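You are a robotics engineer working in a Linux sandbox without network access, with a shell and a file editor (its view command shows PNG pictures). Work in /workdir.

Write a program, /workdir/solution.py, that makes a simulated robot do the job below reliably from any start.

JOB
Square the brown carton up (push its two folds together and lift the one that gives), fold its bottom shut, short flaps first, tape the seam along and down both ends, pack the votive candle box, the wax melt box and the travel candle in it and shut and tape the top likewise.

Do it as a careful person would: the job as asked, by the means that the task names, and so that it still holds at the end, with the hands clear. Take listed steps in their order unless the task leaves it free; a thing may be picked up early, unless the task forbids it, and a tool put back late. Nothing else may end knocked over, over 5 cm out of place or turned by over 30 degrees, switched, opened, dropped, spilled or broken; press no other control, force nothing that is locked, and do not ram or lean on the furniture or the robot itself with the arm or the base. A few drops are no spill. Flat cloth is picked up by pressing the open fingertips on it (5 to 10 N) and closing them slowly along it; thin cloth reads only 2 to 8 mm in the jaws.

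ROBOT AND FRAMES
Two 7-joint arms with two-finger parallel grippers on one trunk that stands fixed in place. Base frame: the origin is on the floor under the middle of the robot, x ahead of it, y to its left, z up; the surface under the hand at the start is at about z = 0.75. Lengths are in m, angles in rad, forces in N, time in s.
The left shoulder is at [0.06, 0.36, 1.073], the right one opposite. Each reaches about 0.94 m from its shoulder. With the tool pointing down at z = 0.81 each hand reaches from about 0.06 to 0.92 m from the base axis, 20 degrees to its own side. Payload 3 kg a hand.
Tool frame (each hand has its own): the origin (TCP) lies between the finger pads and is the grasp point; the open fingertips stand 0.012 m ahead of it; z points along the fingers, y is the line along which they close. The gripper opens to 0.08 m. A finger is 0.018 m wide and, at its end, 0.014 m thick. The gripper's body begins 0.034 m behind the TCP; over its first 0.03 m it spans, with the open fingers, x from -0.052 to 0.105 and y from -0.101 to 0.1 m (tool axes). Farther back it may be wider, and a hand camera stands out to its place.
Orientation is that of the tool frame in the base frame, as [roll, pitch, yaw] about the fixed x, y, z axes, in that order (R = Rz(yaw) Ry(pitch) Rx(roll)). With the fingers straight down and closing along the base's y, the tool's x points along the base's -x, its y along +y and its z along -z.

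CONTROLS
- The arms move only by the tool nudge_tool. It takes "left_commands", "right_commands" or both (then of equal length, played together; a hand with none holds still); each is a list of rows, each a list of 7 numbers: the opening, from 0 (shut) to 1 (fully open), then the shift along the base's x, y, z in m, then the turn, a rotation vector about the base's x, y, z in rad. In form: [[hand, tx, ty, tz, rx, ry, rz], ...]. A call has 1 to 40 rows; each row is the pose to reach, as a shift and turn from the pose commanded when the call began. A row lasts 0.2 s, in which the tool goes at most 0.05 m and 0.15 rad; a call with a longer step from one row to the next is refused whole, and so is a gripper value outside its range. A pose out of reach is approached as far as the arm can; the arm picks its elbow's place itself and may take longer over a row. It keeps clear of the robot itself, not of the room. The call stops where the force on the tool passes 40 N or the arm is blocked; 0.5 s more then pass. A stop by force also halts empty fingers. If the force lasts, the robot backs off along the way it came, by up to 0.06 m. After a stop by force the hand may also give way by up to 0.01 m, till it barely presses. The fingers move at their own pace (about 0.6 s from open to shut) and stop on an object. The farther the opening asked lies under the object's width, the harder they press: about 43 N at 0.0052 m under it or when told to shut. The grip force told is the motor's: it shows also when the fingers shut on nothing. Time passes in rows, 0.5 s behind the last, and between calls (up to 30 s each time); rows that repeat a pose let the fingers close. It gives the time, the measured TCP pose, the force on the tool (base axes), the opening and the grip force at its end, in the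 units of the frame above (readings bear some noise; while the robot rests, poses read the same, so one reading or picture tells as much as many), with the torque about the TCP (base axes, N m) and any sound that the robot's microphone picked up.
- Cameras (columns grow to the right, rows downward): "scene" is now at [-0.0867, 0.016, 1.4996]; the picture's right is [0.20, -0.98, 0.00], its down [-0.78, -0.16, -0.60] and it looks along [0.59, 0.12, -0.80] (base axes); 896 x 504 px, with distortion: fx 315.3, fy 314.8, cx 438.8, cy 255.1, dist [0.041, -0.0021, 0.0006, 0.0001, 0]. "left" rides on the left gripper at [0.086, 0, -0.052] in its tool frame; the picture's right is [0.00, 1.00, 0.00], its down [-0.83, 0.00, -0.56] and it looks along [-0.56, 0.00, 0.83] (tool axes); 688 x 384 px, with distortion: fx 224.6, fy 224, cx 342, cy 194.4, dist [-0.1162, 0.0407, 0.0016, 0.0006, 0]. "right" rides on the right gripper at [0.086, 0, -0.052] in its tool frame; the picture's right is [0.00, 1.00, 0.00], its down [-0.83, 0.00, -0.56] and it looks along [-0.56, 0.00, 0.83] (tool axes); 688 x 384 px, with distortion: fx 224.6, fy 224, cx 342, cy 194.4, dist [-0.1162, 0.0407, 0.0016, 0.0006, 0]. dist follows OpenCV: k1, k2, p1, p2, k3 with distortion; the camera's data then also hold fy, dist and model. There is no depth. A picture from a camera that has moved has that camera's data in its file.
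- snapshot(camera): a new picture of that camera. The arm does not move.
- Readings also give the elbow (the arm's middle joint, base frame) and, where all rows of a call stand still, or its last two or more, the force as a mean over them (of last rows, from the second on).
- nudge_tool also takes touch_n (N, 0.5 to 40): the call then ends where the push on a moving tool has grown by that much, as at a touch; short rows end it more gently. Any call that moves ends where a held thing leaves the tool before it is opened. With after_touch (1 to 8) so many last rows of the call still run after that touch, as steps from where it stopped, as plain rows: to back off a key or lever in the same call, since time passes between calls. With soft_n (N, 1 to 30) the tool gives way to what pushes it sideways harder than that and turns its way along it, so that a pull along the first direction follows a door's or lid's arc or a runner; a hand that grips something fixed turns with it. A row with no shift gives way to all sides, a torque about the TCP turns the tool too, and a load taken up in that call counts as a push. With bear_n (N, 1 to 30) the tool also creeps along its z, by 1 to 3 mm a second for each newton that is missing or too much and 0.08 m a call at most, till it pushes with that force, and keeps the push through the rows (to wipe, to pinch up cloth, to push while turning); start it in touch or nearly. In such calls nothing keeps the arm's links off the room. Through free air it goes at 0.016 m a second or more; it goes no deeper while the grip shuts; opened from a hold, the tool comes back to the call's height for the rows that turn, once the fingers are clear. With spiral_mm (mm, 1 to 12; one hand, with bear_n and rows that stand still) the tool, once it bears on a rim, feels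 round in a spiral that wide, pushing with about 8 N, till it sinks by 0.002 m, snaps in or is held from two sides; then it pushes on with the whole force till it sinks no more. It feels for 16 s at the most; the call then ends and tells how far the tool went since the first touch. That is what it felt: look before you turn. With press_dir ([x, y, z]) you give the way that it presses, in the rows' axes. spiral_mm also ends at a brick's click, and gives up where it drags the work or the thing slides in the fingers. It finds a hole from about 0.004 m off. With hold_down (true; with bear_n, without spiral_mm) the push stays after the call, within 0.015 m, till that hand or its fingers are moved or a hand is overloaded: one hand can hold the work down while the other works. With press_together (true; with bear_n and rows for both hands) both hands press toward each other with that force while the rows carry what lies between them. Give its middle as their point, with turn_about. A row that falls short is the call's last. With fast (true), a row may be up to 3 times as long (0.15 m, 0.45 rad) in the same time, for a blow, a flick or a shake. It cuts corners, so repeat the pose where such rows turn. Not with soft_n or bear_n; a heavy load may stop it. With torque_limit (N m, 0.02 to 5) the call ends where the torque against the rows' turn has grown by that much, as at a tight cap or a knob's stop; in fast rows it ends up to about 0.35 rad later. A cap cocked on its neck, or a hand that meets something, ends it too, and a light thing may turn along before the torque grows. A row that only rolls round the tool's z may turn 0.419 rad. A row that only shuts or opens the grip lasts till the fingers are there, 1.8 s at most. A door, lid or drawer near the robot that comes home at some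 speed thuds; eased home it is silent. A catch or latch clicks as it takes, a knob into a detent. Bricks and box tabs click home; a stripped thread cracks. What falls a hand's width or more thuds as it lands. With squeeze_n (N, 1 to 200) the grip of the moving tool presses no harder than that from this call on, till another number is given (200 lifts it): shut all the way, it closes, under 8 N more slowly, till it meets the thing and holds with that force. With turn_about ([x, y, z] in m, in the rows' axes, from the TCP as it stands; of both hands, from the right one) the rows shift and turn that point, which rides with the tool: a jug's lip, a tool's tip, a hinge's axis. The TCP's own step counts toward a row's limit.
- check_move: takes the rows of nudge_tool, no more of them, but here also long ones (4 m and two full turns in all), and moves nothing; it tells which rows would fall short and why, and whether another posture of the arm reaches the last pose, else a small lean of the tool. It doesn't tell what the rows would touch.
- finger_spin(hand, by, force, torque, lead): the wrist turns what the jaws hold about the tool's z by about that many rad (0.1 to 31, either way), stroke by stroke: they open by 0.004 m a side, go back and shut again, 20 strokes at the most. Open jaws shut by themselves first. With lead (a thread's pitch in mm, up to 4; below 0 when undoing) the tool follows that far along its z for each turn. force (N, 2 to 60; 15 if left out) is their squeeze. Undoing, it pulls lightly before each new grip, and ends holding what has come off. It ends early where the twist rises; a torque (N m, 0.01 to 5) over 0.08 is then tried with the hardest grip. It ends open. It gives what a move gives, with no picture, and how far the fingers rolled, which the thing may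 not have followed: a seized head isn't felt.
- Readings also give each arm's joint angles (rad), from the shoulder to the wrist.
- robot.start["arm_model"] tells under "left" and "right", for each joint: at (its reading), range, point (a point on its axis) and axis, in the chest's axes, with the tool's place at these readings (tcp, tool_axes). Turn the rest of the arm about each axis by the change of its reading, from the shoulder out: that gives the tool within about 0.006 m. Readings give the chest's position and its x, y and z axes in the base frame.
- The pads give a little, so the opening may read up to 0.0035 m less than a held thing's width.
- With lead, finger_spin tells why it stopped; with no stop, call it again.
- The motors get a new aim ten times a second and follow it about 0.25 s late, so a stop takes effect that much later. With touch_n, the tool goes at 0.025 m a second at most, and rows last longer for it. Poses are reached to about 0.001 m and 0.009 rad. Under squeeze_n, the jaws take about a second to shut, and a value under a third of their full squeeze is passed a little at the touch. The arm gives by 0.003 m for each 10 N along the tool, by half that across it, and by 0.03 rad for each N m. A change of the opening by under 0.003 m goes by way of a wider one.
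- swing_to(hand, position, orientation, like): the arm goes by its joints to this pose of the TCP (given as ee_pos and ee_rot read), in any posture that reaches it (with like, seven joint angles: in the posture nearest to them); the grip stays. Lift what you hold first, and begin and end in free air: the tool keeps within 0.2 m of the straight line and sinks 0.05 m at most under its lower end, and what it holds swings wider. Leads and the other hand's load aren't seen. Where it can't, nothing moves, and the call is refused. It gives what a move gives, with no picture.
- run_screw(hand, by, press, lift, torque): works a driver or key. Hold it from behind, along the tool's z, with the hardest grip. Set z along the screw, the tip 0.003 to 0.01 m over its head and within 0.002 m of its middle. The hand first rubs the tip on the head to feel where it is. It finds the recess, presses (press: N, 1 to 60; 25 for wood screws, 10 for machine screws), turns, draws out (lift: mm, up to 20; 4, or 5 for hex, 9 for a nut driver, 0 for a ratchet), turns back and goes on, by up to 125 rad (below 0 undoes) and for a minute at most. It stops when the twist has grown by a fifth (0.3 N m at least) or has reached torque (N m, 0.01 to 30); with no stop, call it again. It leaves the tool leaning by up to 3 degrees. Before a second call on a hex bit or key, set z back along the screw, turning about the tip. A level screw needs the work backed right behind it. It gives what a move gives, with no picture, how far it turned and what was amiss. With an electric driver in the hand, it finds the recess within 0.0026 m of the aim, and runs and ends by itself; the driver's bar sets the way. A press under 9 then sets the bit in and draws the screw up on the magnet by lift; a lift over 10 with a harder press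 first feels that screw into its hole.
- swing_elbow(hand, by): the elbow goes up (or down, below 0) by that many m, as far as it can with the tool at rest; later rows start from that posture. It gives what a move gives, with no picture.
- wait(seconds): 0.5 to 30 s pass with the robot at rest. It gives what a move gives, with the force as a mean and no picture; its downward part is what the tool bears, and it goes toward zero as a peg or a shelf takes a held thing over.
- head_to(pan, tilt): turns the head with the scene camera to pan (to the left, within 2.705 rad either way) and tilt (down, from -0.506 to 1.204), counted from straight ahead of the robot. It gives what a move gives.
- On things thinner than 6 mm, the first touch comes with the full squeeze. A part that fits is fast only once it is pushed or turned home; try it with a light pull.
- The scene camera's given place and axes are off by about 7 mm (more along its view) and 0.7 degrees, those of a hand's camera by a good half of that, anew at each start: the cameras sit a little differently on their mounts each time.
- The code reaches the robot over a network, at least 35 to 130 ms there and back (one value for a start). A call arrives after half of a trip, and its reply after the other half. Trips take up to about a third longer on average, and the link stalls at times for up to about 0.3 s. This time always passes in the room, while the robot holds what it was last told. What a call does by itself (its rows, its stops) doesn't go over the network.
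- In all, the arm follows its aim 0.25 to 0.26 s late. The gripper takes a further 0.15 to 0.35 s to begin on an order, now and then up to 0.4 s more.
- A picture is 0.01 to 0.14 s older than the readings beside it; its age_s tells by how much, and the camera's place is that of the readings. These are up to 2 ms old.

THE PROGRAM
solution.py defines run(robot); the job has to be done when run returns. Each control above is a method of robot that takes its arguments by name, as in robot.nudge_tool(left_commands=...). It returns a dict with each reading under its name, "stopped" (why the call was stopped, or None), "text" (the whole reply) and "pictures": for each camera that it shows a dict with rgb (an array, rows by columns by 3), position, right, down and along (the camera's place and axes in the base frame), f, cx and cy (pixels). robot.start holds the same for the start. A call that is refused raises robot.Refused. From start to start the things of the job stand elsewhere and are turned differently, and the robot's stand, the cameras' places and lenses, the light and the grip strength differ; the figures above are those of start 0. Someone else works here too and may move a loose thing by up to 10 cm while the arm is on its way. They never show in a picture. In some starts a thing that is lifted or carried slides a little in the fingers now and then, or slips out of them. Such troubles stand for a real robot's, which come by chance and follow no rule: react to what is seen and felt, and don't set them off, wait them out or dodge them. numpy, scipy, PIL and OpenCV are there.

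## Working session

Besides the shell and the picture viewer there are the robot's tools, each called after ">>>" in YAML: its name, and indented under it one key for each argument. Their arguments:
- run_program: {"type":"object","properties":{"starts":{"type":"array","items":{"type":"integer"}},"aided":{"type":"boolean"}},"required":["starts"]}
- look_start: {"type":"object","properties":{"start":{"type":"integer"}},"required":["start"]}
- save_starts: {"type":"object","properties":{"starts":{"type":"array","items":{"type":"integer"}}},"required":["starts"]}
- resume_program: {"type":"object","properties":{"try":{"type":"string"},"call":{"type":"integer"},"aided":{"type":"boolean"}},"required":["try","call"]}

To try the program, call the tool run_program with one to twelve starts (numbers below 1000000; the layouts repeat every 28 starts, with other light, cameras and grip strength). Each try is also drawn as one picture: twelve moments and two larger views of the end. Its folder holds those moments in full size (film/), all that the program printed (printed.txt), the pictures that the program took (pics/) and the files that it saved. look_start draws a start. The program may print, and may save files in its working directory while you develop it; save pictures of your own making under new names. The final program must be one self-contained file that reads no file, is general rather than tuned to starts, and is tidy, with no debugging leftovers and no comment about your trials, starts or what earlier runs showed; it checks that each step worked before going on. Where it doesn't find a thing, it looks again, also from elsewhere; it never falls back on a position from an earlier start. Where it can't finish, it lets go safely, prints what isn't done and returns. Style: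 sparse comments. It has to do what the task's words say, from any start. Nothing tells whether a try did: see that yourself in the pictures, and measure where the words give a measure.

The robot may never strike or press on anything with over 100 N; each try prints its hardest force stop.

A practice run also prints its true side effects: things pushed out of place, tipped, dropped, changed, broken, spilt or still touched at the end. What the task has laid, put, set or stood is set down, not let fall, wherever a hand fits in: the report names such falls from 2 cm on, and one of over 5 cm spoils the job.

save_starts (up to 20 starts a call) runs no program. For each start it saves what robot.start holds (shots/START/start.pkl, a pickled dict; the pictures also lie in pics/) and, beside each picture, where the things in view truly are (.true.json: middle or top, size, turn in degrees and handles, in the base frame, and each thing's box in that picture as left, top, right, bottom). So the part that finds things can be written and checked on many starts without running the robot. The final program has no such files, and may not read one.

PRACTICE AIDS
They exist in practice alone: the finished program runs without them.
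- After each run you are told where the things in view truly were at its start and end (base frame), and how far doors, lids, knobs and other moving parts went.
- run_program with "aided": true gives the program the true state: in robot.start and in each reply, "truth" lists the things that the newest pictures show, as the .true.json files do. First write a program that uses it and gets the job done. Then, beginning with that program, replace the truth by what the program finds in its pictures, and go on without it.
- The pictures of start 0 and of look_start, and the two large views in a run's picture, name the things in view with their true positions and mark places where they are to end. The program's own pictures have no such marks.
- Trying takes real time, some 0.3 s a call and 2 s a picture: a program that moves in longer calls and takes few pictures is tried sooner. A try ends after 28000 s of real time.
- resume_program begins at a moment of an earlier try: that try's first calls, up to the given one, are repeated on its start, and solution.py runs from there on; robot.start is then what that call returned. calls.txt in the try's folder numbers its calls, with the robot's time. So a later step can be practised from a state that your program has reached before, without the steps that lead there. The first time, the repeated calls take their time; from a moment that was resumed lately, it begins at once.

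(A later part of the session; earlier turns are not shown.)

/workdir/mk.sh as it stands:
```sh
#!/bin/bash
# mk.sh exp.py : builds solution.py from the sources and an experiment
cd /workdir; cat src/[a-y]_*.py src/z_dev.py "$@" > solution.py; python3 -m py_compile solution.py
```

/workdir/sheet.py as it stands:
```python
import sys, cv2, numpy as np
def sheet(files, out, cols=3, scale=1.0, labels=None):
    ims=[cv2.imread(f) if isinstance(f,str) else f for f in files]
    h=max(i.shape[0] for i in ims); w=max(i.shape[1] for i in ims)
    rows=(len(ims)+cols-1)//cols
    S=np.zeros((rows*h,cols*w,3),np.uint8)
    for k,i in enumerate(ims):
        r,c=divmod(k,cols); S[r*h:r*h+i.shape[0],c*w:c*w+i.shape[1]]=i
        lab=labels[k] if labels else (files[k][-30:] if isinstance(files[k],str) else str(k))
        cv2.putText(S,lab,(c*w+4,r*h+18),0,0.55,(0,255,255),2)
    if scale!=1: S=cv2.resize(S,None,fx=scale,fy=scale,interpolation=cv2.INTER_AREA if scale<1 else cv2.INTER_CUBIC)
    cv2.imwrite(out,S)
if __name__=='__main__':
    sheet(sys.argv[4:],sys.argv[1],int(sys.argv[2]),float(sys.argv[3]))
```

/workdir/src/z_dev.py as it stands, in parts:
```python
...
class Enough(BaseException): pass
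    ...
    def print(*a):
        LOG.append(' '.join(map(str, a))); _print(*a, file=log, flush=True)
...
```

View /workdir/v/a.png

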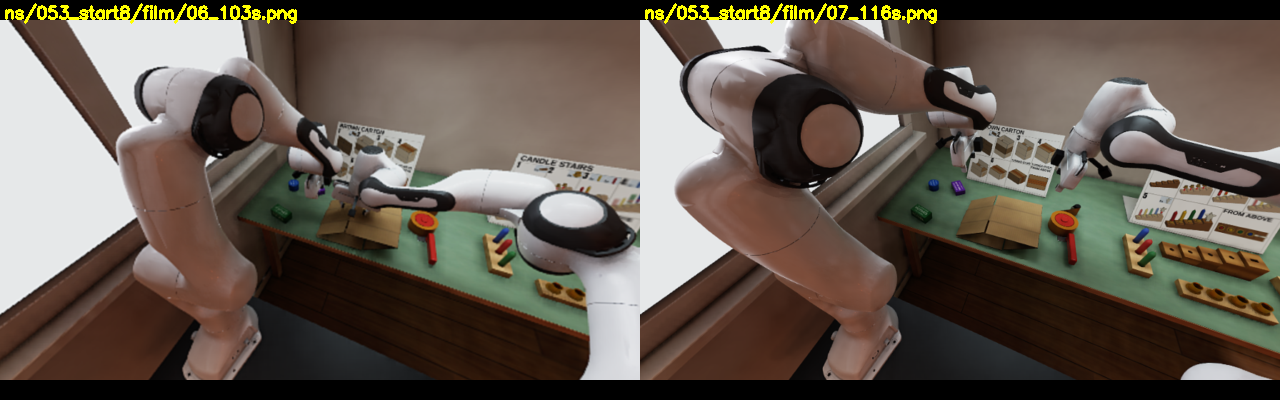

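```bash
cd /workdir && for s in 9 30; do echo "--- $s"; cut -c1-190 runs/053_start$s/log.txt | grep -v -E "vacant 0.00|^mounts|^table" | sed -n '/crease_shorts/,$p' | head -75; done
```

```text
--- 9
== 8crease_shorts call 93 t 193
200 on short L 0,0,6 R -1,-1,0 sq84 @2,1,-0.2
205 short L 1,0,2 R 0,1,1 Br105 sq87 @5,-2,-1.0
210 on short L 0,0,4 R 0,0,0 Br53 sq87 @4,-1,-1.0
214 short L 0,0,5 R 0,-1,-1 Bl108 Br63 sq87 @3,3,-1.0
== 9review call 104 t 216
219 SEE inverted (0.4748, 0.1017, 1.6) err 1,-1,-0.3 v 3 1 0 50 50 [inve n291 a0.85 f0.53] Bl54 Br53 sq87
== 10seal call 109 t 219
226 held L 2,1,5 R 0,-1,0 Bl92 Br92 sq87 @-1,1,0.3
237 right 45 L 0,0,5 R 1,0,6 Bf45 Bl93 Br92 sq87 @-1,2,0.3
247 right shut L 0,0,0 R -1,0,9 B= sq87 @-2,3,0.3
265 seam held L 1,-5,18 R 0,0,1 B= Bk53 Tk19 sq87 @-3,31,0.9
271 SEE tape (0.4326, -0.2325, 5.3) err -0,-0,0.3 [tape n223 a0.98 f0.94]
  held [ 2.31   -0.118  -3.0038] [0.7101 0.2024] 65 0.94
282 gun 0.0221 20.7 L 0,-3,16 R 0,0,-4 B= Bk55 Tk19 @-2,32,-1.2
  held [-1.9674 -0.0264  0.5739] [-9.61  -0.067] 16 0.57
300 far wall -0.0041 91 38 L -1,-3,16 R 3,0,-5 B= Bk55 Tk19 sq87 @-2,32,-1.2
307 top -0.0088 rips 0 L 0,-2,15 R 3,-1,3 B= Bk55 Tk19 sq87 @-3,33,-0.8
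311 middle rips 0 L -1,-2,14 R 7,2,0 B= Bk57 Tk18 sq92 @-10,33,4.0
Trouble in seal: the tape did not take
  RETRY 311 seal:1847 tape:1932 
== 11lay_gun call 165 t 314
330 SEE tape (0.4508, -0.2310, 5.4) err 0,-1,0.4 [tape n206 a0.96 f0.90]
== 12review call 175 t 330
336 SEE inverted (0.3889, 0.1409, -6.3) err -2,-2,0.5 v -1 34 51 49 50 [inve n180 a0.71 f0.37; inve n243 a0.91 f0.52; inve n193 a0.78 f0.39] Bf49 Bk30 Bl86 Br87 Tk8 sq91
== 13seal call 180 t 336
348 right 45 L 0,-1,0 R 0,0,1 Bf54 Bk30 Bl86 Br88 Tk8 sq91 @1,1,-0.5
356 right shut L 0,1,0 R -1,-1,10 B= Bk30 Tk9 sq91 @2,3,0.0
  LOW 356 left 0.10 [ 0.1  2.3  3.4 12.4  1.9  0.9 -0.6]
369 seam held L -4,1,18 R -1,0,0 B= Tk10 sq90 @3,5,-0.2
375 SEE tape (0.4505, -0.2303, 5.4) err -0,-0,0.4 [tape n226 a0.96 f0.95]
  held [-0.4434 -0.6645  0.0476] [-0.3086  0.3723] 63 0.74
386 gun 0.0220 19.9 L -2,1,18 R 0,0,-4 B= Tk10 sq90 @3,5,0.3
  LOW 386 right -0.35 [-2.3  2.5  4.   6.6  2.   0.7 -2.5]
Trouble in seal: the right hand cannot reach its place
  RETRY 386 seal:1847 tape:1909 aim_gun:1896 enter:444 
== 14lay_gun call 208 t 392
405 SEE tape (0.4520, -0.2308, 5.8) err -1,0,0.8 [tape n225 a0.97 f0.95]
== 15review call 217 t 405
410 SEE inverted (0.3847, 0.1461, -8.3) err -2,-2,0.8 v 1 53 54 50 55 [inve n259 a0.84 f0.50; inve n305 a0.88 f0.57; inve n305 a0.87 f0.57] Bf52 Bk52 Bl87 Br87 Tk9 sq90
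== 16plan call 222 t 410
site (0.4650, 0.1000, 3.0) turning (0.4650, 0.1000, 3.0)
== 17seal call 222 t 410
430 right 45 L 0,0,0 R 0,0,1 Bf56 Bk52 Bl87 Br87 Tk9 sq90 @2,1,-0.5
438 right shut L 0,0,1 R 0,0,7 B= Bk52 Tk9 sq90 @3,3,0.1
  LOW 438 left 0.05 [ 0.   1.7  3.3 12.4  1.8  1.  -0.7]
  AUDIT 450 apart -0.002 (10, 10)
454 seam held L -6,0,20 R 1,0,-1 B= Tk9 sq90 @3,2,0.1
458 SEE tape (0.4532, -0.2304, 5.8) err 0,1,0.8 [tape n221 a0.96 f0.94]
  held [-0.216  -0.4428  0.0927] [-0.052   0.1179] 59 0.77
469 gun 0.0219 20.2 L -2,1,19 R -1,0,-4 B= Tk9 sq90 @3,2,-0.1
  LOW 469 right -0.87 [-2.3  2.5  4.   7.   2.   0.7 -0.4]
Trouble in seal: the right hand cannot reach its place
  RETRY 469 seal:1847 tape:1909 aim_gun:1896 enter:444 
  AUDIT 472 left limit 0.05 agility 0.29 []
== 18lay_gun call 250 t 475
488 SEE tape (0.4545, -0.2302, 6.3) err -0,-0,0.3 [tape n227 a0.97 f0.96]
== 19review call 259 t 488
493 SEE inverted (0.3811, 0.1479, -10.5) err -2,-2,0.3 v 1 53 55 50 53 [inve n240 a0.76 f0.47; inve n304 a0.88 f0.57; inve n303 a0.88 f0.58] Bf52 Bk52 Bl87 Br87 Tk9 sq90
== 20plan call 264 t 493
site (0.4650, 0.1000, 3.0) turning (0.4650, 0.1000, 3.0)
== 21seal call 264 t 493
509 right 45 L 0,0,0 R 0,-1,1 Bf56 Bk52 Bl87 Br87 Tk9 sq90 @1,2,-0.4
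517 right shut L -1,-1,0 R -1,0,9 B= Bk52 Tk9 sq90 @2,3,0.4
  LOW 517 left 0.03 [ 0.   1.9  3.3 12.4  1.9  0.9 -1.3]
  AUDIT 524 apart -0.009 (10, 10)
  AUDIT 529 left limit 0.04 agility 0.24 []
533 seam held L -4,0,16 R 0,0,-1 B= Tk9 sq90 @3,3,0.0
536 SEE tape (0.4546, -0.2299, 6.4) err -0,0,0.4 [tape n219 a0.95 f0.94]
  held [-0.1263 -0.9808 -0.947 ] [-0.2489  0.0419] 59 0.8
547 gun 0.0219 19.6 L -2,2,17 R 0,0,-4 B= Tk9 sq90 @3,3,0.0
  LOW 547 right -0.94 [-2.3  2.5  3.8  7.4  2.   0.7 -0.2]
Trouble in seal: the right hand cannot reach its place
  RETRY 547 seal:1847 tape:1909 aim_gun:1896 enter:444 
  AUDIT 550 left limit 0.01 agility 0.27 []
--- 30
== 8crease_shorts call 78 t 165
173 on short L 1,1,6 R 0,1,0 sq84 @2,-0,-0.0
177 short L -2,0,3 R 0,0,1 Br104 sq87 @5,-1,-1.7
182 on short L 0,1,5 R 1,0,-1 Br53 sq87 @2,-2,-1.4
187 short L 0,-1,5 R 0,0,0 Bl105 Br62 sq87 @1,3,-1.4
== 9review call 90 t 189
193 SEE inverted (0.4978, 0.0732, 2.0) err -3,-1,0.3 v 3 -2 0 50 50 [inve n270 a0.83 f0.53] Bl53 Br53 sq87
== 10seal call 95 t 193
200 held L -1,0,5 R -1,-1,0 Bl91 Br91 sq87 @11,2,-1.7
211 right 45 L -1,0,5 R 1,1,6 Bf44 Bl91 Br92 sq87 @11,2,-1.7
222 right shut L 0,0,1 R 1,1,10 B= sq87 @10,4,-0.9
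240 seam held L 2,0,16 R 0,-1,0 B= sq87 @10,3,-0.9
244 SEE tape (0.5692, -0.1917, 5.2) err -1,1,0.2 [tape n80 a0.63 f0.39; tape n194 a0.95 f0.93 m0.83]
246 SEE tape (0.5696, -0.1917, 5.3) err -0,1,0.3 [tape n199 a0.97 f0.93]
  held [ 2.701   0.4094 -2.204 ] [1.0554 0.2723] 57 0.88
256 gun 0.0218 23.4 L 1,1,16 R 0,0,-4 B= sq87 @10,3,-3.6
  held [-1.0032  1.8333 -1.2846] [1.6108 1.1618] 69 0.79
268 far wall 0.0124 98 38 L -1,1,15 R 4,1,-4 B= sq87 @5,21,10.0
275 top -0.0049 rips 0 L 0,0,16 R 5,0,1 B= sq87 @5,22,10.1
280 middle rips 0 L 2,2,16 R 2,0,12 B= sq87 @5,21,10.0
Trouble in seal: the tape did not take
  RETRY 280 seal:1847 tape:1932 
== 11lay_gun call 146 t 283
302 SEE tape (0.5718, -0.1914, 5.2) err -1,-0,0.2 [tape n195 a0.97 f0.94]
== 12review call 159 t 302
307 SEE inverted (0.5005, 0.0974, 14.7) err -1,0,0.2 v 2 54 40 54 50 [inve n272 a0.75 f0.51; inve n334 a0.88 f0.63; inve n265 a0.81 f0.47] Bf53 Bk53 Bl89 Br89 sq88
== 13seal call 164 t 307
316 right 45 L 0,0,0 R -1,0,0 Bf53 Bk53 Bl89 Br89 sq88 @1,-0,-0.2
324 right shut L 0,-1,0 R 1,-1,7 B= Bk52 sq88 @1,2,0.4
336 seam held L 1,-1,17 R 0,0,0 B= sq87 @2,2,0.4
339 SEE tape (0.5721, -0.1915, 5.2) err -1,-0,0.2 [tape n194 a0.96 f0.92]
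  held [ 2.6028  0.512  -1.2381] [0.9906 0.2832] 63 0.9
350 gun 0.0219 23.7 L 0,0,17 R 0,0,-4 B= @2,2,-2.2
  held [ 2.4643  2.4548 -1.3198] [1.8201 1.3909] 67 0.79
363 far wall 0.0020 98 38 L -1,0,18 R 3,1,-3 B= @2,2,-2.2
370 top -0.0047 rips 1 L -1,0,16 R 6,1,2 B= @2,2,-2.2
375 middle rips 1 L 0,1,17 R 2,0,13 B= @1,2,-1.8
  TEXT 388 ['heard: snap']
Trouble in seal: a hand met nothing to press on
  RETRY 405 seal:1847 tape:1942 bear:374 
== 14lay_gun call 219 t 408
426 SEE tape (0.5792, -0.1913, 4.9) err -1,-0,-0.1 [tape n197 a0.97 f0.95]
== 15review call 232 t 426
432 SEE inverted (0.5008, 0.0987, 14.9) err -2,-0,-0.1 v 3 54 54 63 55 [inve n221 a0.68 f0.49; inve n281 a0.83 f0.63; inve n259 a0.78 f0.59] Bf53 Bk53 Bl89 Br89 sq87
== 16seal call 237 t 432
440 right 45 L 0,0,0 R 1,0,0 Bf56 Bk53 Bl89 Br89 sq87 @2,0,0.1
448 right shut L 0,0,0 R 0,1,7 B= Bk53 sq87 @1,3,0.7
459 seam held L 0,1,15 R 0,1,0 B= sq87 @1,3,0.7
463 SEE tape (0.5791, -0.1913, 4.8) err -1,-0,-0.2 [tape n201 a0.96 f0.94]
  held [ 3.2945  0.2956 -1.2414] [2.0557 0.1678] 72 0.94
474 gun 0.0220 23.4 L 0,0,16 R 0,0,-4 B= sq87 @1,3,-1.7
  held [ 0.2278  2.4588 -0.8455] [1.1464 1.0171] 60 0.73
487 far wall 0.0020 98 38 L -1,0,16 R 4,1,-5 B= sq87 @1,3,-1.7
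493 top -0.0040 rips 1 L 1,0,16 R 4,2,2 B= sq87 @1,3,-1.7
498 middle rips 3 L 0,0,16 R 1,0,7 B= sq87 @1,3,-1.7
521 near wall 0.0010 L -1,0,12 R -7,-2,7 B= sq87 @1,3,-2.1
533 cut 72 False rips 11 L 0,0,11 R 0,0,-4 B= sq87 @22,17,2.5
Trouble in seal: the tape was not cut
  RETRY 535 seal:1847 tape:1952 
  TEXT 538 ['heard: snap']
== 17lay_gun call 291 t 538
555 SEE tape (0.5807, -0.1911, 4.4) err -1,0,0.4 [tape n201 a0.98 f0.96]
== 18review call 303 t 555
561 SEE inverted (0.5187, 0.1173, 19.8) err -2,-1,0.3 v 3 89 89 89 90 [inve n279 a0.79 f0.64; inve n225 a0.80 f0.53; inve n166 a0.75 f0.39] B= sq87
== 19seal call 308 t 561
569 right 45 L 0,0,1 R -1,-1,16 B= sq87 @2,0,-2.8
575 right shut L 0,0,0 R -1,-1,4 B= sq87 @2,0,-2.4
585 seam held L 0,0,16 R 0,0,0 B= sq87 @2,-1,-2.4
588 SEE tape (0.5806, -0.1914, 4.5) err -1,0,0.5 [tape n197 a0.93 f0.92]
  held [ 4.5644  0.0418 -1.3985] [2.4956 0.1315] 80 0.94
599 gun 0.0220 23.8 L 2,0,16 R -1,0,-4 B= sq87 @2,-1,-2.4
  held [ 0.9689  2.5969 -0.1542] [1.9078 1.6152] 73 0.8
617 far wall -0.0046 98 38 L -1,0,18 R 5,1,-4 B= sq87 
624 top -0.0040 rips 3 L -1,0,17 R 4,3,2 B= sq87 
627 middle rips 5 L 0,0,18 R 1,1,10 B= sq87 
```

```bash
cd /workdir && for s in 42 34 32; do echo "--- $s"; cut -c1-170 runs/053_start$s/log.txt | grep -E "seal|held|gun 0|far wall| top |middle|near wall| cut |TEXT|Trouble|LOW|AUDIT|STOP|RETRY" | grep -v "^==" | head -64; done
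```

```text
--- 42
  LOW 69 right 0.31 [ 2.8  2.   3.   0.5  2.   1.  -0.1]
220 held L -2,0,4 R 0,1,0 Bl91 Br91 sq87 @10,2,-1.1
260 seam held L -3,0,16 R 0,0,0 B= sq87 @10,4,-0.5
  held [ 2.6314  0.8048 -0.4894] [ 0.5835 -0.13  ] 72 0.88
274 gun 0.0220 43.2 L -1,0,16 R 0,0,-5 B= sq87 @11,4,-3.0
  held [ 0.9872  1.6064 -0.6399] [1.0044 0.4807] 77 0.81
286 far wall 0.0080 98 38 L -1,1,16 R 5,1,-5 B= sq87 @10,4,-3.4
293 top -0.0046 rips 3 L -1,-1,16 R 6,-1,2 B= sq87 @10,4,-3.4
298 middle rips 6 L 0,0,15 R 1,1,6 B= sq87 @10,4,-3.4
326 near wall 0.0104 L 0,-1,14 R -4,1,-4 B= sq87 @11,5,-3.0
  TEXT 332 ['heard: snap']
332 cut 52 True rips 13 L -1,-1,13 R -2,-1,-5 B= sq87 @11,5,-3.0
  held [ 0.0446  1.1993 -0.296 ] [-1.0141  0.2004] 83 0.92
605 held L -1,1,6 R -1,1,1 B= Tf-4 Tk-3 Tl92 Tr92 sq87 @1,0,-0.1
645 seam held L -5,-3,17 R 0,0,1 B= Tf90 Tk90 Tl90 Tr90 sq87 @2,1,0.2
  held [ 2.402   0.6769 -0.6341] [0.4924 0.0305] 66 0.87
660 gun 0.0219 42.7 L -5,-4,17 R 0,0,-4 Bf90 Br90 Tf90 Tk90 Tl90 Tr90 sq87 @2,1,2.6
  held [ 0.9941  0.9572 -1.152 ] [0.711  0.1231] 73 0.8
674 far wall 0.0016 98 38 L -5,-4,18 R 4,1,-4 Bf90 Br90 Tf90 Tk90 Tl90 Tr90 sq87 @2,1,2.6
680 top -0.0040 rips 4 L -3,-3,18 R 6,0,3 Bf90 Br90 Tf90 Tk90 Tl90 Tr90 sq87 @2,1,2.6
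685 middle rips 7 L -4,-4,16 R 1,0,8 Bf90 Br90 Tf90 Tk90 Tl90 Tr90 sq87 @2,1,2.6
710 near wall 0.0054 L -2,-2,11 R -4,0,-3 Bf90 Br90 Tf90 Tk90 Tl90 Tr90 sq87 @3,2,2.6
715 cut 48 True rips 16 L -2,-2,11 R -2,0,-5 Bf90 Br90 Tf90 Tk90 Tl90 Tr90 sq87 @3,2,2.6
  held [ 3.8968  1.3114 -2.0894] [0.493  0.4211] 82 0.9
  TEXT 719 ['heard: snap']
--- 34
226 held L -3,0,5 R -1,0,0 Bl92 Br91 sq87 @3,0,-0.2
265 seam held L -2,0,14 R 0,0,1 B= sq87 @3,1,-0.2
  held [ 1.6808 -0.7238 -0.8255] [1.3487 0.6832] 75 0.82
282 gun 0.0220 28.2 L -3,-1,16 R 0,-1,-4 B= sq87 @3,2,-2.6
  held [ 1.4656  0.6635 -0.9546] [3.0814 0.7522] 75 0.83
  held [ 2.2866  1.1558 -1.0925] [3.3279 1.0304] 77 0.81
296 far wall 0.0022 98 38 L 0,0,16 R 4,0,-4 B= sq87 @2,11,4.1
304 top -0.0055 rips 0 L 2,0,14 R 4,1,3 B= sq87 @2,11,4.1
308 middle rips 2 L 1,0,14 R 2,1,15 B= sq87 @1,11,4.1
Trouble in seal: a hand met nothing to press on
  RETRY 347 seal:1847 tape:1942 bear:374 
  TEXT 350 ['heard: snap']
396 seam held L 1,2,15 R 0,0,1 B= sq87 @0,-1,-2.5
  held [ 1.4743 -0.6305 -1.6021] [0.9459 0.2842] 72 0.88
410 gun 0.0222 28.8 L 2,1,16 R 0,0,-4 B= sq87 @0,-1,-2.5
  held [ 1.4832  0.5645 -1.8622] [1.0976 0.4432] 71 0.77
427 far wall -0.0010 98 38 L 1,0,15 R 4,1,-3 B= sq87 
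434 top -0.0046 rips 2 L 0,1,17 R 5,0,2 B= sq87 
438 middle rips 2 L 0,0,14 R 2,0,17 B= sq87 
Trouble in seal: a hand met nothing to press on
  RETRY 472 seal:1847 tape:1942 bear:374 
  TEXT 476 ['heard: snap']
525 seam held L -5,1,17 R 0,0,0 B= sq87 @4,2,-1.0
  held [ 2.6236 -0.6944 -0.9057] [1.7992 0.2015] 72 0.84
542 gun 0.0219 29.0 L -4,-1,16 R 0,1,-4 B= sq87 @4,2,-1.3
  held [ 1.556   0.7906 -0.1881] [3.0874 0.8001] 79 0.88
555 far wall 0.0033 98 38 L 2,0,17 R 4,1,-4 B= sq87 @4,7,2.7
562 top -0.0048 rips 0 L 0,2,16 R 4,-3,4 B= sq87 @4,8,2.7
566 middle rips 3 L 2,1,15 R 1,1,12 B= sq87 @4,7,2.7
593 near wall 0.0085 L 0,0,10 R -4,-2,-3 B= sq87 @5,8,3.0
  TEXT 598 ['heard: snap']
598 cut 48 True rips 11 L 2,0,10 R -2,-1,-4 B= sq87 @5,8,3.0
  held [ 0.2692 -0.4885 -0.0819] [ 0.2738 -0.1261] 79 0.88
885 held L 0,1,4 R 0,0,0 B= Tk-4 Tl91 Tr91 sq87 @-0,-0,0.4
926 seam held L -3,-1,13 R 0,0,1 B= Tf90 Tk90 Tl90 Tr90 sq87 @0,0,0.4
  held [ 2.4466 -0.7554 -2.0198] [1.3075 0.1914] 72 0.89
942 gun 0.0215 29.1 L -2,-3,14 R 0,0,-5 Bf90 Br90 Tf90 Tk90 Tl90 Tr90 sq87 @0,1,3.1
  held [-2.6368  0.108   0.8751] [-0.9374 -0.5546] 67 0.86
  held [-1.5733  0.2855  0.1921] [-0.2627 -0.3038] 66 0.81
962 far wall 0.0004 98 38 L -4,-1,14 R 3,0,-4 Bf90 Br90 Tf90 Tk90 Tl90 Tr90 sq87 @0,1,3.1
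969 top -0.0075 rips 2 L -3,0,13 R 1,0,4 Bf90 Br90 Tf90 Tk90 Tl90 Tr90 sq87 @0,1,3.1
973 middle rips 5 L -2,-1,14 R 2,-1,5 Bf90 Br90 Tf90 Tk90 Tl90 Tr90 sq87 @0,1,3.1
1001 near wall 0.0050 L -1,0,11 R -6,0,-2 Bf90 Br90 Tf90 Tk90 Tl90 Tr90 sq87 @0,1,3.1
  TEXT 1007 ['heard: snap']
1007 cut 52 True rips 12 L -3,1,13 R -4,0,-3 Bf90 Br90 Tf90 Tk90 Tl90 Tr90 sq87 @0,1,3.1
  held [ 3.1516  0.451  -2.3522] [0.3307 0.3769] 74 0.91
--- 32
  TEXT 117 ['the left forearm leant on something, up to 53 N']
  STOP 116.6 stopped in row 14 (left hand): the arm was blocked; the commanded pose is now the measured one [('left', array([ 0.0078, -0.0148, -0.0139]))]
Trouble in square: stopped in row 14 (left hand): the arm was blocked; the commanded pose is now the measured one
  RETRY 117 square:1715 lay_flat:1699 drag:1712 see_carton:1533 look_at:1413 enter:450 arrives:448 glide:483 go:357 
319 held L -1,0,5 R -1,0,-1 Bl91 Br91 sq87 @12,2,-0.9
360 seam held L -1,1,11 R 0,0,0 B= sq87 @12,3,-0.4
  held [ 2.1346  1.3866 -2.738 ] [1.1338 0.2627] 74 0.88
374 gun 0.0218 22.0 L 1,0,11 R 1,0,-4 B= sq87 @12,3,-0.4
  held [-2.6641  1.9211 -1.2461] [0.7923 0.916 ] 74 0.86
  held [-4.1311  1.6644 -1.1423] [0.2486 0.8801] 76 0.88
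392 far wall 0.0062 98 38 L -2,1,11 R 4,1,-4 B= sq87 @3,29,18.3
398 top -0.0046 rips 0 L -1,0,13 R 0,-1,3 B= sq87 @3,29,18.3
403 middle rips 0 L 0,0,12 R 2,1,3 B= sq87 @3,29,18.3
Trouble in seal: the tape did not take
  RETRY 403 seal:1847 tape:1932 
458 seam held L -1,0,12 R 0,0,0 B= sq88 @4,2,0.0
  held [ 1.1502  1.0955 -1.9277] [1.139  0.3072] 77 0.94
472 gun 0.0219 21.9 L -1,0,12 R 0,1,-4 B= sq88 @4,2,-1.4
  LOW 472 right -9.00 
Trouble in seal: the right hand cannot reach its place
  RETRY 472 seal:1847 tape:1909 aim_gun:1896 enter:444 
526 seam held L 1,0,15 R 0,0,0 B= sq89 @2,3,-1.3
  held [ 2.4898  1.4804 -2.72  ] [1.604  0.0168] 75 0.88
540 gun 0.0218 22.4 L 0,-2,15 R 0,0,-4 B= sq89 @2,3,-1.3
  held [-5.0029  2.1008 -1.0574] [0.4811 1.1382] 71 0.84
  LOW 546 right 0.39 [1.4 0.3 3.8 8.5 0.8 0.7 7.5]
  held [-4.4119  1.9144 -0.711 ] [0.5338 0.7599] 73 0.84
556 far wall 0.0018 91 38 L -1,0,16 R 4,2,-4 B= sq89 @2,4,-1.2
563 top -0.0080 rips 1 L 0,-1,16 R 0,-1,3 B= sq89 @2,4,-1.2
567 middle rips 4 L 0,-1,15 R 1,0,4 B= sq89 @2,4,-1.2
594 near wall 0.0137 L 0,0,11 R -4,-1,-3 B= sq88 @3,5,-1.6
  TEXT 599 ['heard: snap']
599 cut 48 True rips 11 L 1,0,10 R -2,-1,-4 B= sq89 @3,5,-1.2
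  held [ 2.7218  1.472  -4.0391] [1.1608 1.1364] 77 0.9
870 held L -2,1,5 R -1,0,0 B= Tf-4 Tk-3 Tl92 Tr92 sq88 @3,1,-0.5
910 seam held L -2,0,14 R 0,0,0 B= Tf90 Tk90 Tl90 Tr90 sq88 @4,2,-0.7
  held [ 2.2681  1.0523 -2.2232] [0.3745 0.2909] 69 0.91
923 gun 0.0218 22.7 L -2,0,15 R 0,1,-4 Bf90 Br90 Tf90 Tk90 Tl90 Tr90 sq88 @4,2,1.0
  held [-1.7369  2.0536 -2.9648] [0.1414 0.6018] 68 0.82
  held [ 0.4601  1.9297 -3.5313] [0.822  0.8017] 63 0.78
939 far wall 0.0023 98 38 L -2,0,15 R 4,0,-5 Bf90 Br90 Tf90 Tk90 Tl90 Tr90 sq88 @4,2,1.0
946 top -0.0050 rips 1 L 0,-1,14 R 0,0,2 Bf90 Br90 Tf90 Tk90 Tl90 Tr90 sq89 @4,2,1.0
950 middle rips 4 L 0,-1,14 R 1,0,6 Bf90 Br90 Tf90 Tk90 Tl90 Tr90 sq89 @4,2,1.0
982 near wall 0.0119 L -2,-1,11 R -5,-1,-3 Bf90 Br90 Tf90 Tk90 Tl90 Tr90 sq89 @4,2,1.0
  TEXT 986 ['heard: snap']
986 cut 48 True rips 14 L -2,1,11 R -3,0,-4 Bf90 Br90 Tf90 Tk90 Tl90 Tr90 sq89 @4,2,1.0
  held [-0.3713  0.4083 -3.3867] [-0.6773  0.9743] 64 0.83
```

```bash
cd /workdir && ls runs/053_start32/film; grep -n "snapshot" runs/053_start32/calls.txt | awk '$2>360 && $2<410' | head -30; ls runs/053_start32/pics | wc -l; ls runs/053_start32/pics | sed -n 60,110p | tr '\n' ' '; cat rs.sh; cat off.py | head -40
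```

```text
00_0s.png
01_97s.png
02_169s.png
03_309s.png
04_427s.png
05_561s.png
06_687s.png
07_780s.png
08_823s.png
09_862s.png
10_913s.png
11_1011s.png
204:204 363.5 s snapshot
205:205 363.6 s snapshot
210:210 369.5 s snapshot
215:215 378.9 s snapshot
217:217 380.8 s snapshot
233:233 402.8 s snapshot
234:234 402.9 s snapshot
235:235 403.0 s snapshot
310
081_right.png 085_scene.json 085_scene.png 086_left.json 086_left.png 087_right.json 087_right.png 091_scene.json 091_scene.png 092_left.json 092_left.png 093_right.json 093_right.png 104_scene.json 104_scene.png 105_left.json 105_left.png 106_right.json 106_right.png 110_scene.json 110_scene.png 111_left.json 111_left.png 112_right.json 112_right.png 131_scene.json 131_scene.png 132_left.json 132_left.png 133_right.json 133_right.png 141_scene.json 141_scene.png 142_left.json 142_left.png 143_right.json 143_right.png 160_scene.json 160_scene.png 161_left.json 161_left.png 162_right.json 162_right.png 169_scene.json 169_scene.png 170_right.json 170_right.png 180_scene.json 180_scene.png 181_left.json 181_left.png #!/bin/bash
# rs.sh TRY STEP [STOP-BEFORE[,..]|-] [extra.py]: builds solution.py that goes on from a checkpoint
cd /workdir; python3 - "$@" <<'P'
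import sys,base64,zlib,pickle
t,step=sys.argv[1:3]; last=sys.argv[3].split(',') if len(sys.argv)>3 and sys.argv[3]!='-' else []
d=open(f'runs/{t}/ck_{step}.pkl','rb').read()
print('call',pickle.loads(d)[0])
extra=open(sys.argv[4]).read() if len(sys.argv)>4 else "def go(job): job.work()\n"
open('exp/resume.py','w').write(f"import base64, zlib\nresumed = True\nLAST[:] = {last!r}\nCK = zlib.decompress(base64.b64decode({base64.b64encode(zlib.compress(d))!r}))\n{extra}\ndef run(robot):\n    job = restore(CK, robot); guarded(job, lambda: go(job))\n")
P
./mk.sh exp/resume.py
import pickle, glob, json, sys, time
src = ''.join(open(f).read() for f in sorted(glob.glob('/workdir/src/[a-y]_*.py'))) + open('/workdir/src/z_dev.py').read()
exec(src)
class Fake:
    def __init__(s, n):
        s.start = pickle.load(open(f'/workdir/shots/{n}/start.pkl', 'rb'))
def fake(n): return Rig(Fake(n))
def ck(t, step): return restore(open(f'/workdir/runs/{t}/ck_{step}.pkl' if t != 'dry' else f'/workdir/v/ck_{step}.pkl', 'rb').read(), type('R', (), {'start': pickle.load(open('/workdir/shots/0/start.pkl', 'rb'))})())
def closest(rig, ql, qr, n=4):
    (a, ra), (b, rb) = rig.body(rig.standing('left'), ql), rig.body(rig.standing('right'), qr)
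    D = np.linalg.norm(a[:, None] - b, axis=-1) - ra[:, None] - rb
    name = lambda i: f'link{i}' if i < len(LINKS) else f'hand{i - len(LINKS)}'
    return [(name(i), name(j), round(D[i, j], 3)) for i, j in zip(*np.unravel_index(np.argsort(D.ravel())[:n], D.shape))]
```

```bash
cd /workdir && sed -n 208,222p runs/053_start32/calls.txt; P=runs/053_start32/pics; python sheet.py v/a.png 2 1.0 $P/210_right.png $P/215_right.png $P/217_right.png $P/234_left.png
```

```text
208 368.1 s nudge_tool
209 369.5 s nudge_tool
210 369.5 s snapshot
211 371.4 s nudge_tool
212 373.6 s nudge_tool
213 378.1 s swing_to
214 378.8 s nudge_tool
215 378.9 s snapshot
216 380.7 s nudge_tool
217 380.8 s snapshot
218 382.2 s wait
219 383.9 s nudge_tool
220 384.7 s nudge_tool
221 385.4 s nudge_tool
222 386.2 s nudge_tool[ WARN:0@0.019] global loadsave.cpp:275 findDecoder imread_('runs/053_start32/pics/210_right.png'): can't open/read file: check file path/integrity
[ WARN:0@0.019] global loadsave.cpp:275 findDecoder imread_('runs/053_start32/pics/215_right.png'): can't open/read file: check file path/integrity
[ WARN:0@0.019] global loadsave.cpp:275 findDecoder imread_('runs/053_start32/pics/217_right.png'): can't open/read file: check file path/integrity
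[ WARN:0@0.019] global loadsave.cpp:275 findDecoder imread_('runs/053_start32/pics/234_left.png'): can't open/read file: check file path/integrity
Traceback (most recent call last):
  File "/workdir/sheet.py", line 14, in <module>
    sheet(sys.argv[4:],sys.argv[1],int(sys.argv[2]),float(sys.argv[3]))
    ~~~~~^^^^^^^^^^^^^^^^^^^^^^^^^^^^^^^^^^^^^^^^^^^^^^^^^^^^^^^^^^^^^^
  File "/workdir/sheet.py", line 4, in sheet
    h=max(i.shape[0] for i in ims); w=max(i.shape[1] for i in ims)
  File "/workdir/sheet.py", line 4, in <genexpr>
    h=max(i.shape[0] for i in ims); w=max(i.shape[1] for i in ims)
          ^^^^^^^
AttributeError: 'NoneType' object has no attribute 'shape'
```

View /workdir/v/a.png

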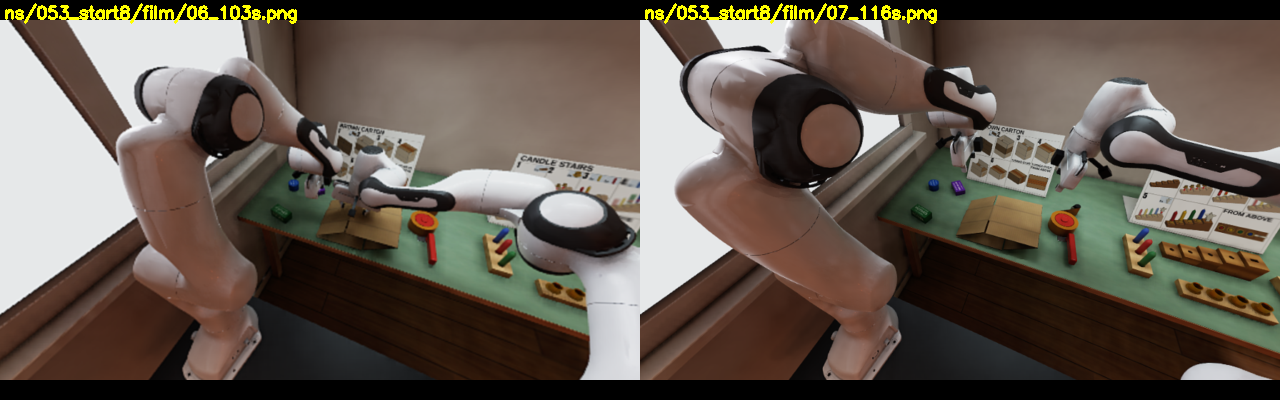

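```bash
cd /workdir && ls runs/053_start32/pics | grep png | awk -F_ '$1>=195 && $1<=245' | tr '\n' ' '
```

```text
198_scene.png 199_left.png 200_right.png 203_scene.png 204_left.png 228_right.png 229_scene.png 234_right.png 239_right.png 241_right.png 
```

```bash
cd /workdir && P=runs/053_start32/pics; python sheet.py v/a.png 2 1.0 $P/239_right.png $P/241_right.png $P/257_scene.png $P/258_left.png
```

```text
[ WARN:0@0.059] global loadsave.cpp:275 findDecoder imread_('runs/053_start32/pics/257_scene.png'): can't open/read file: check file path/integrity
[ WARN:0@0.059] global loadsave.cpp:275 findDecoder imread_('runs/053_start32/pics/258_left.png'): can't open/read file: check file path/integrity
Traceback (most recent call last):
  File "/workdir/sheet.py", line 14, in <module>
    sheet(sys.argv[4:],sys.argv[1],int(sys.argv[2]),float(sys.argv[3]))
    ~~~~~^^^^^^^^^^^^^^^^^^^^^^^^^^^^^^^^^^^^^^^^^^^^^^^^^^^^^^^^^^^^^^
  File "/workdir/sheet.py", line 4, in sheet
    h=max(i.shape[0] for i in ims); w=max(i.shape[1] for i in ims)
  File "/workdir/sheet.py", line 4, in <genexpr>
    h=max(i.shape[0] for i in ims); w=max(i.shape[1] for i in ims)
          ^^^^^^^
AttributeError: 'NoneType' object has no attribute 'shape'
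```

View /workdir/v/a.png

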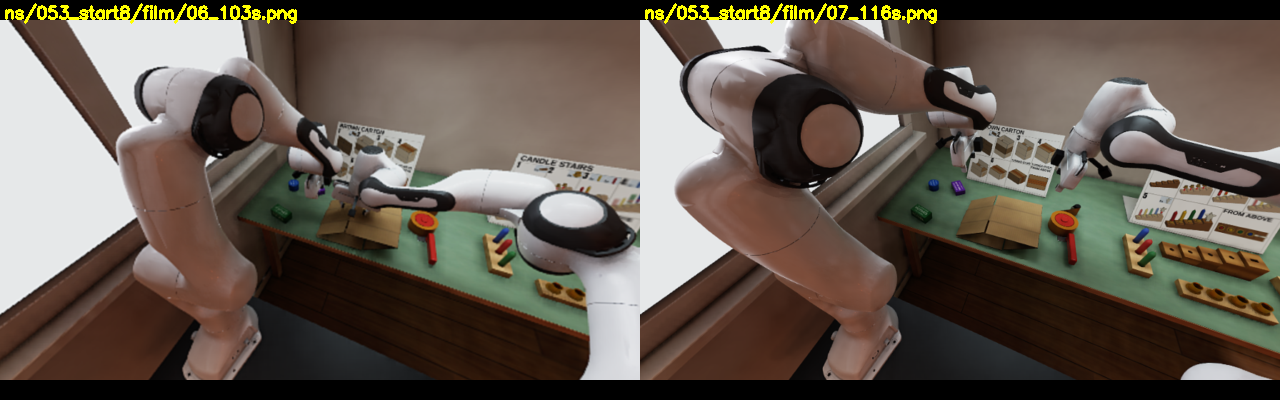

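```bash
cd /workdir && P=runs/053_start32/pics; ls $P | grep png | awk -F_ '$1>=239 && $1<=275' | tr '\n' ' '; rm v/a.png; python sheet.py v/a.png 2 1.0 $P/239_right.png $P/241_right.png $(ls $P/*.png | awk -F/ '{split($NF,a,"_"); if (a[1]>241 && a[1]<265) print}' | head -2) && echo ok
```

```text
239_right.png 241_right.png 258_scene.png 259_left.png 260_right.png 270_right.png 271_scene.png 274_scene.png 275_left.png ok
```

View /workdir/v/a.png

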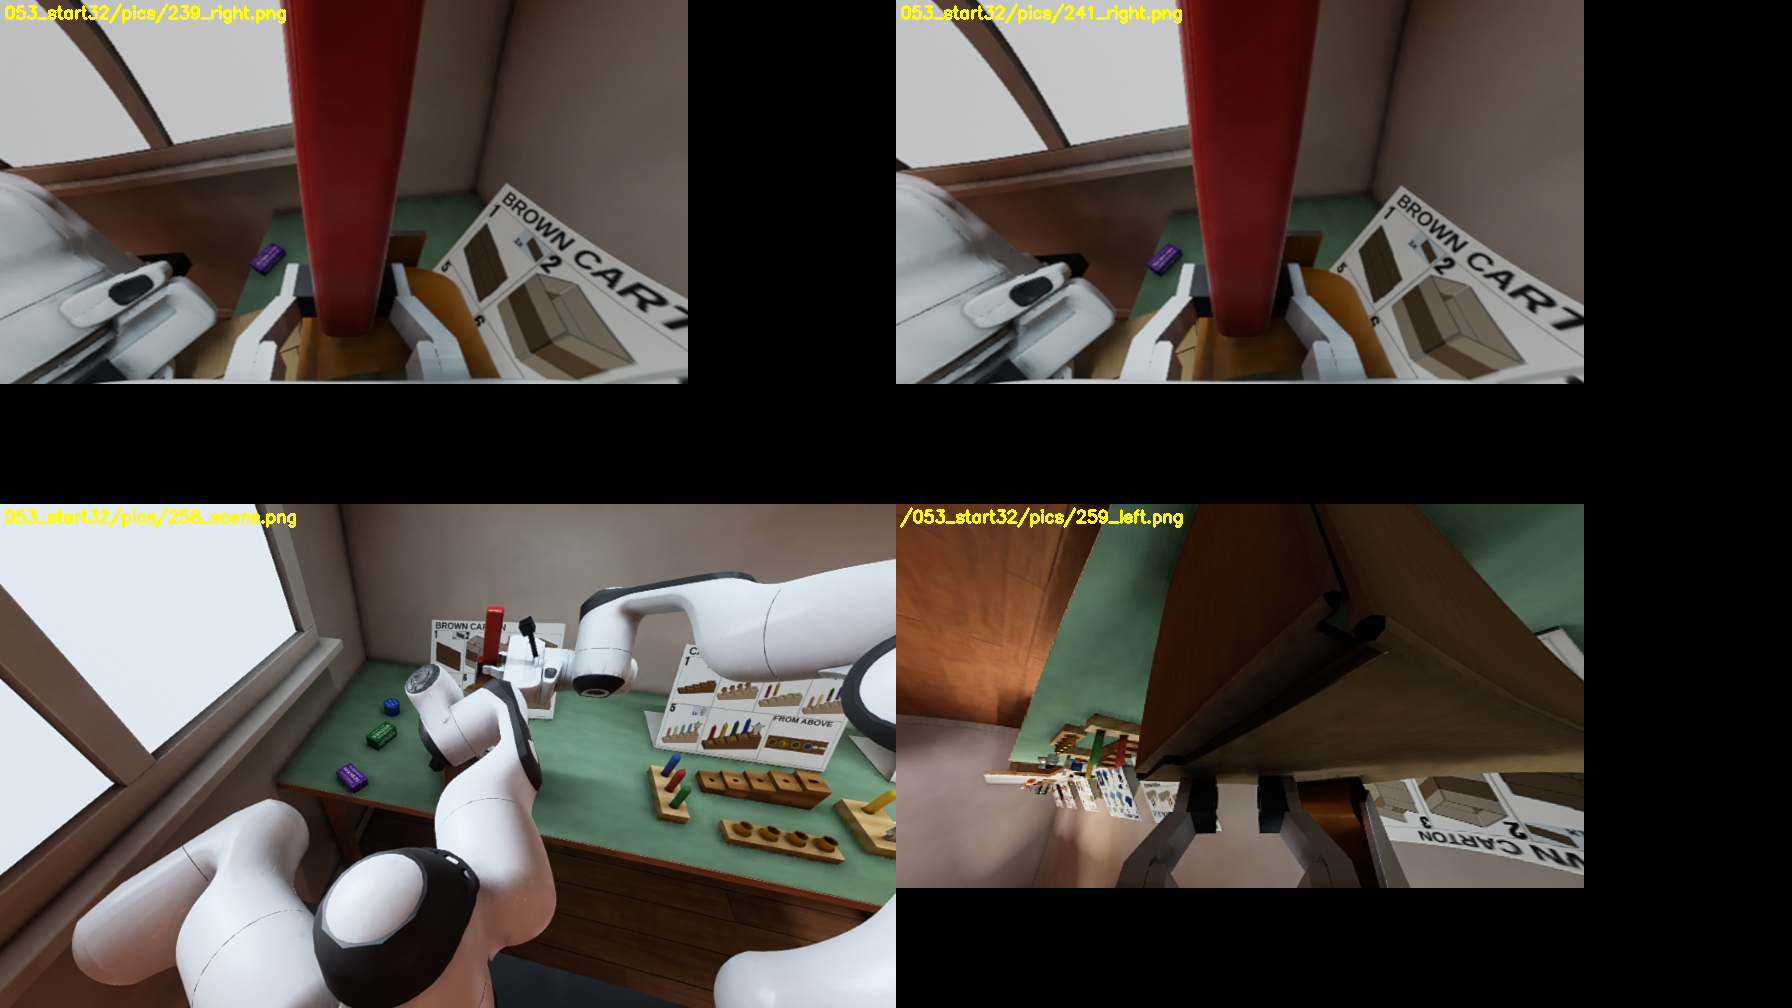

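```bash
cd /workdir && cat > pp.py <<'E'
# pp.py TRY T0 T1 [camera]: pictures taken between two robot times
import sys,glob,json,re
t,a,b=sys.argv[1],float(sys.argv[2]),float(sys.argv[3]); cam=sys.argv[4:] 
snaps=[float(l.split()[1]) for l in open(f'runs/{t}/calls.txt') if 'snapshot' in l]
files=sorted((f for f in glob.glob(f'runs/{t}/pics/*.png') if not f.split('/')[-1].startswith('000_')),key=lambda f:int(f.split('/')[-1].split('_')[0]))
snaps=snaps[len(snaps)-len(files):]
print(*[f for f,s in zip(files,snaps) if a<=s<=b and (not cam or any(c in f.split('/')[-1] for c in cam))])
E
python pp.py 053_start30 400 440; python sheet.py v/a.png 2 1.0 $(python pp.py 053_start30 404 406) $(python pp.py 053_start30 430 433 left right)
```

```text
runs/053_start30/pics/243_scene.png runs/053_start30/pics/244_left.png runs/053_start30/pics/245_right.png runs/053_start30/pics/260_right.png runs/053_start30/pics/261_scene.png runs/053_start30/pics/264_scene.png runs/053_start30/pics/265_left.png runs/053_start30/pics/266_right.png
```

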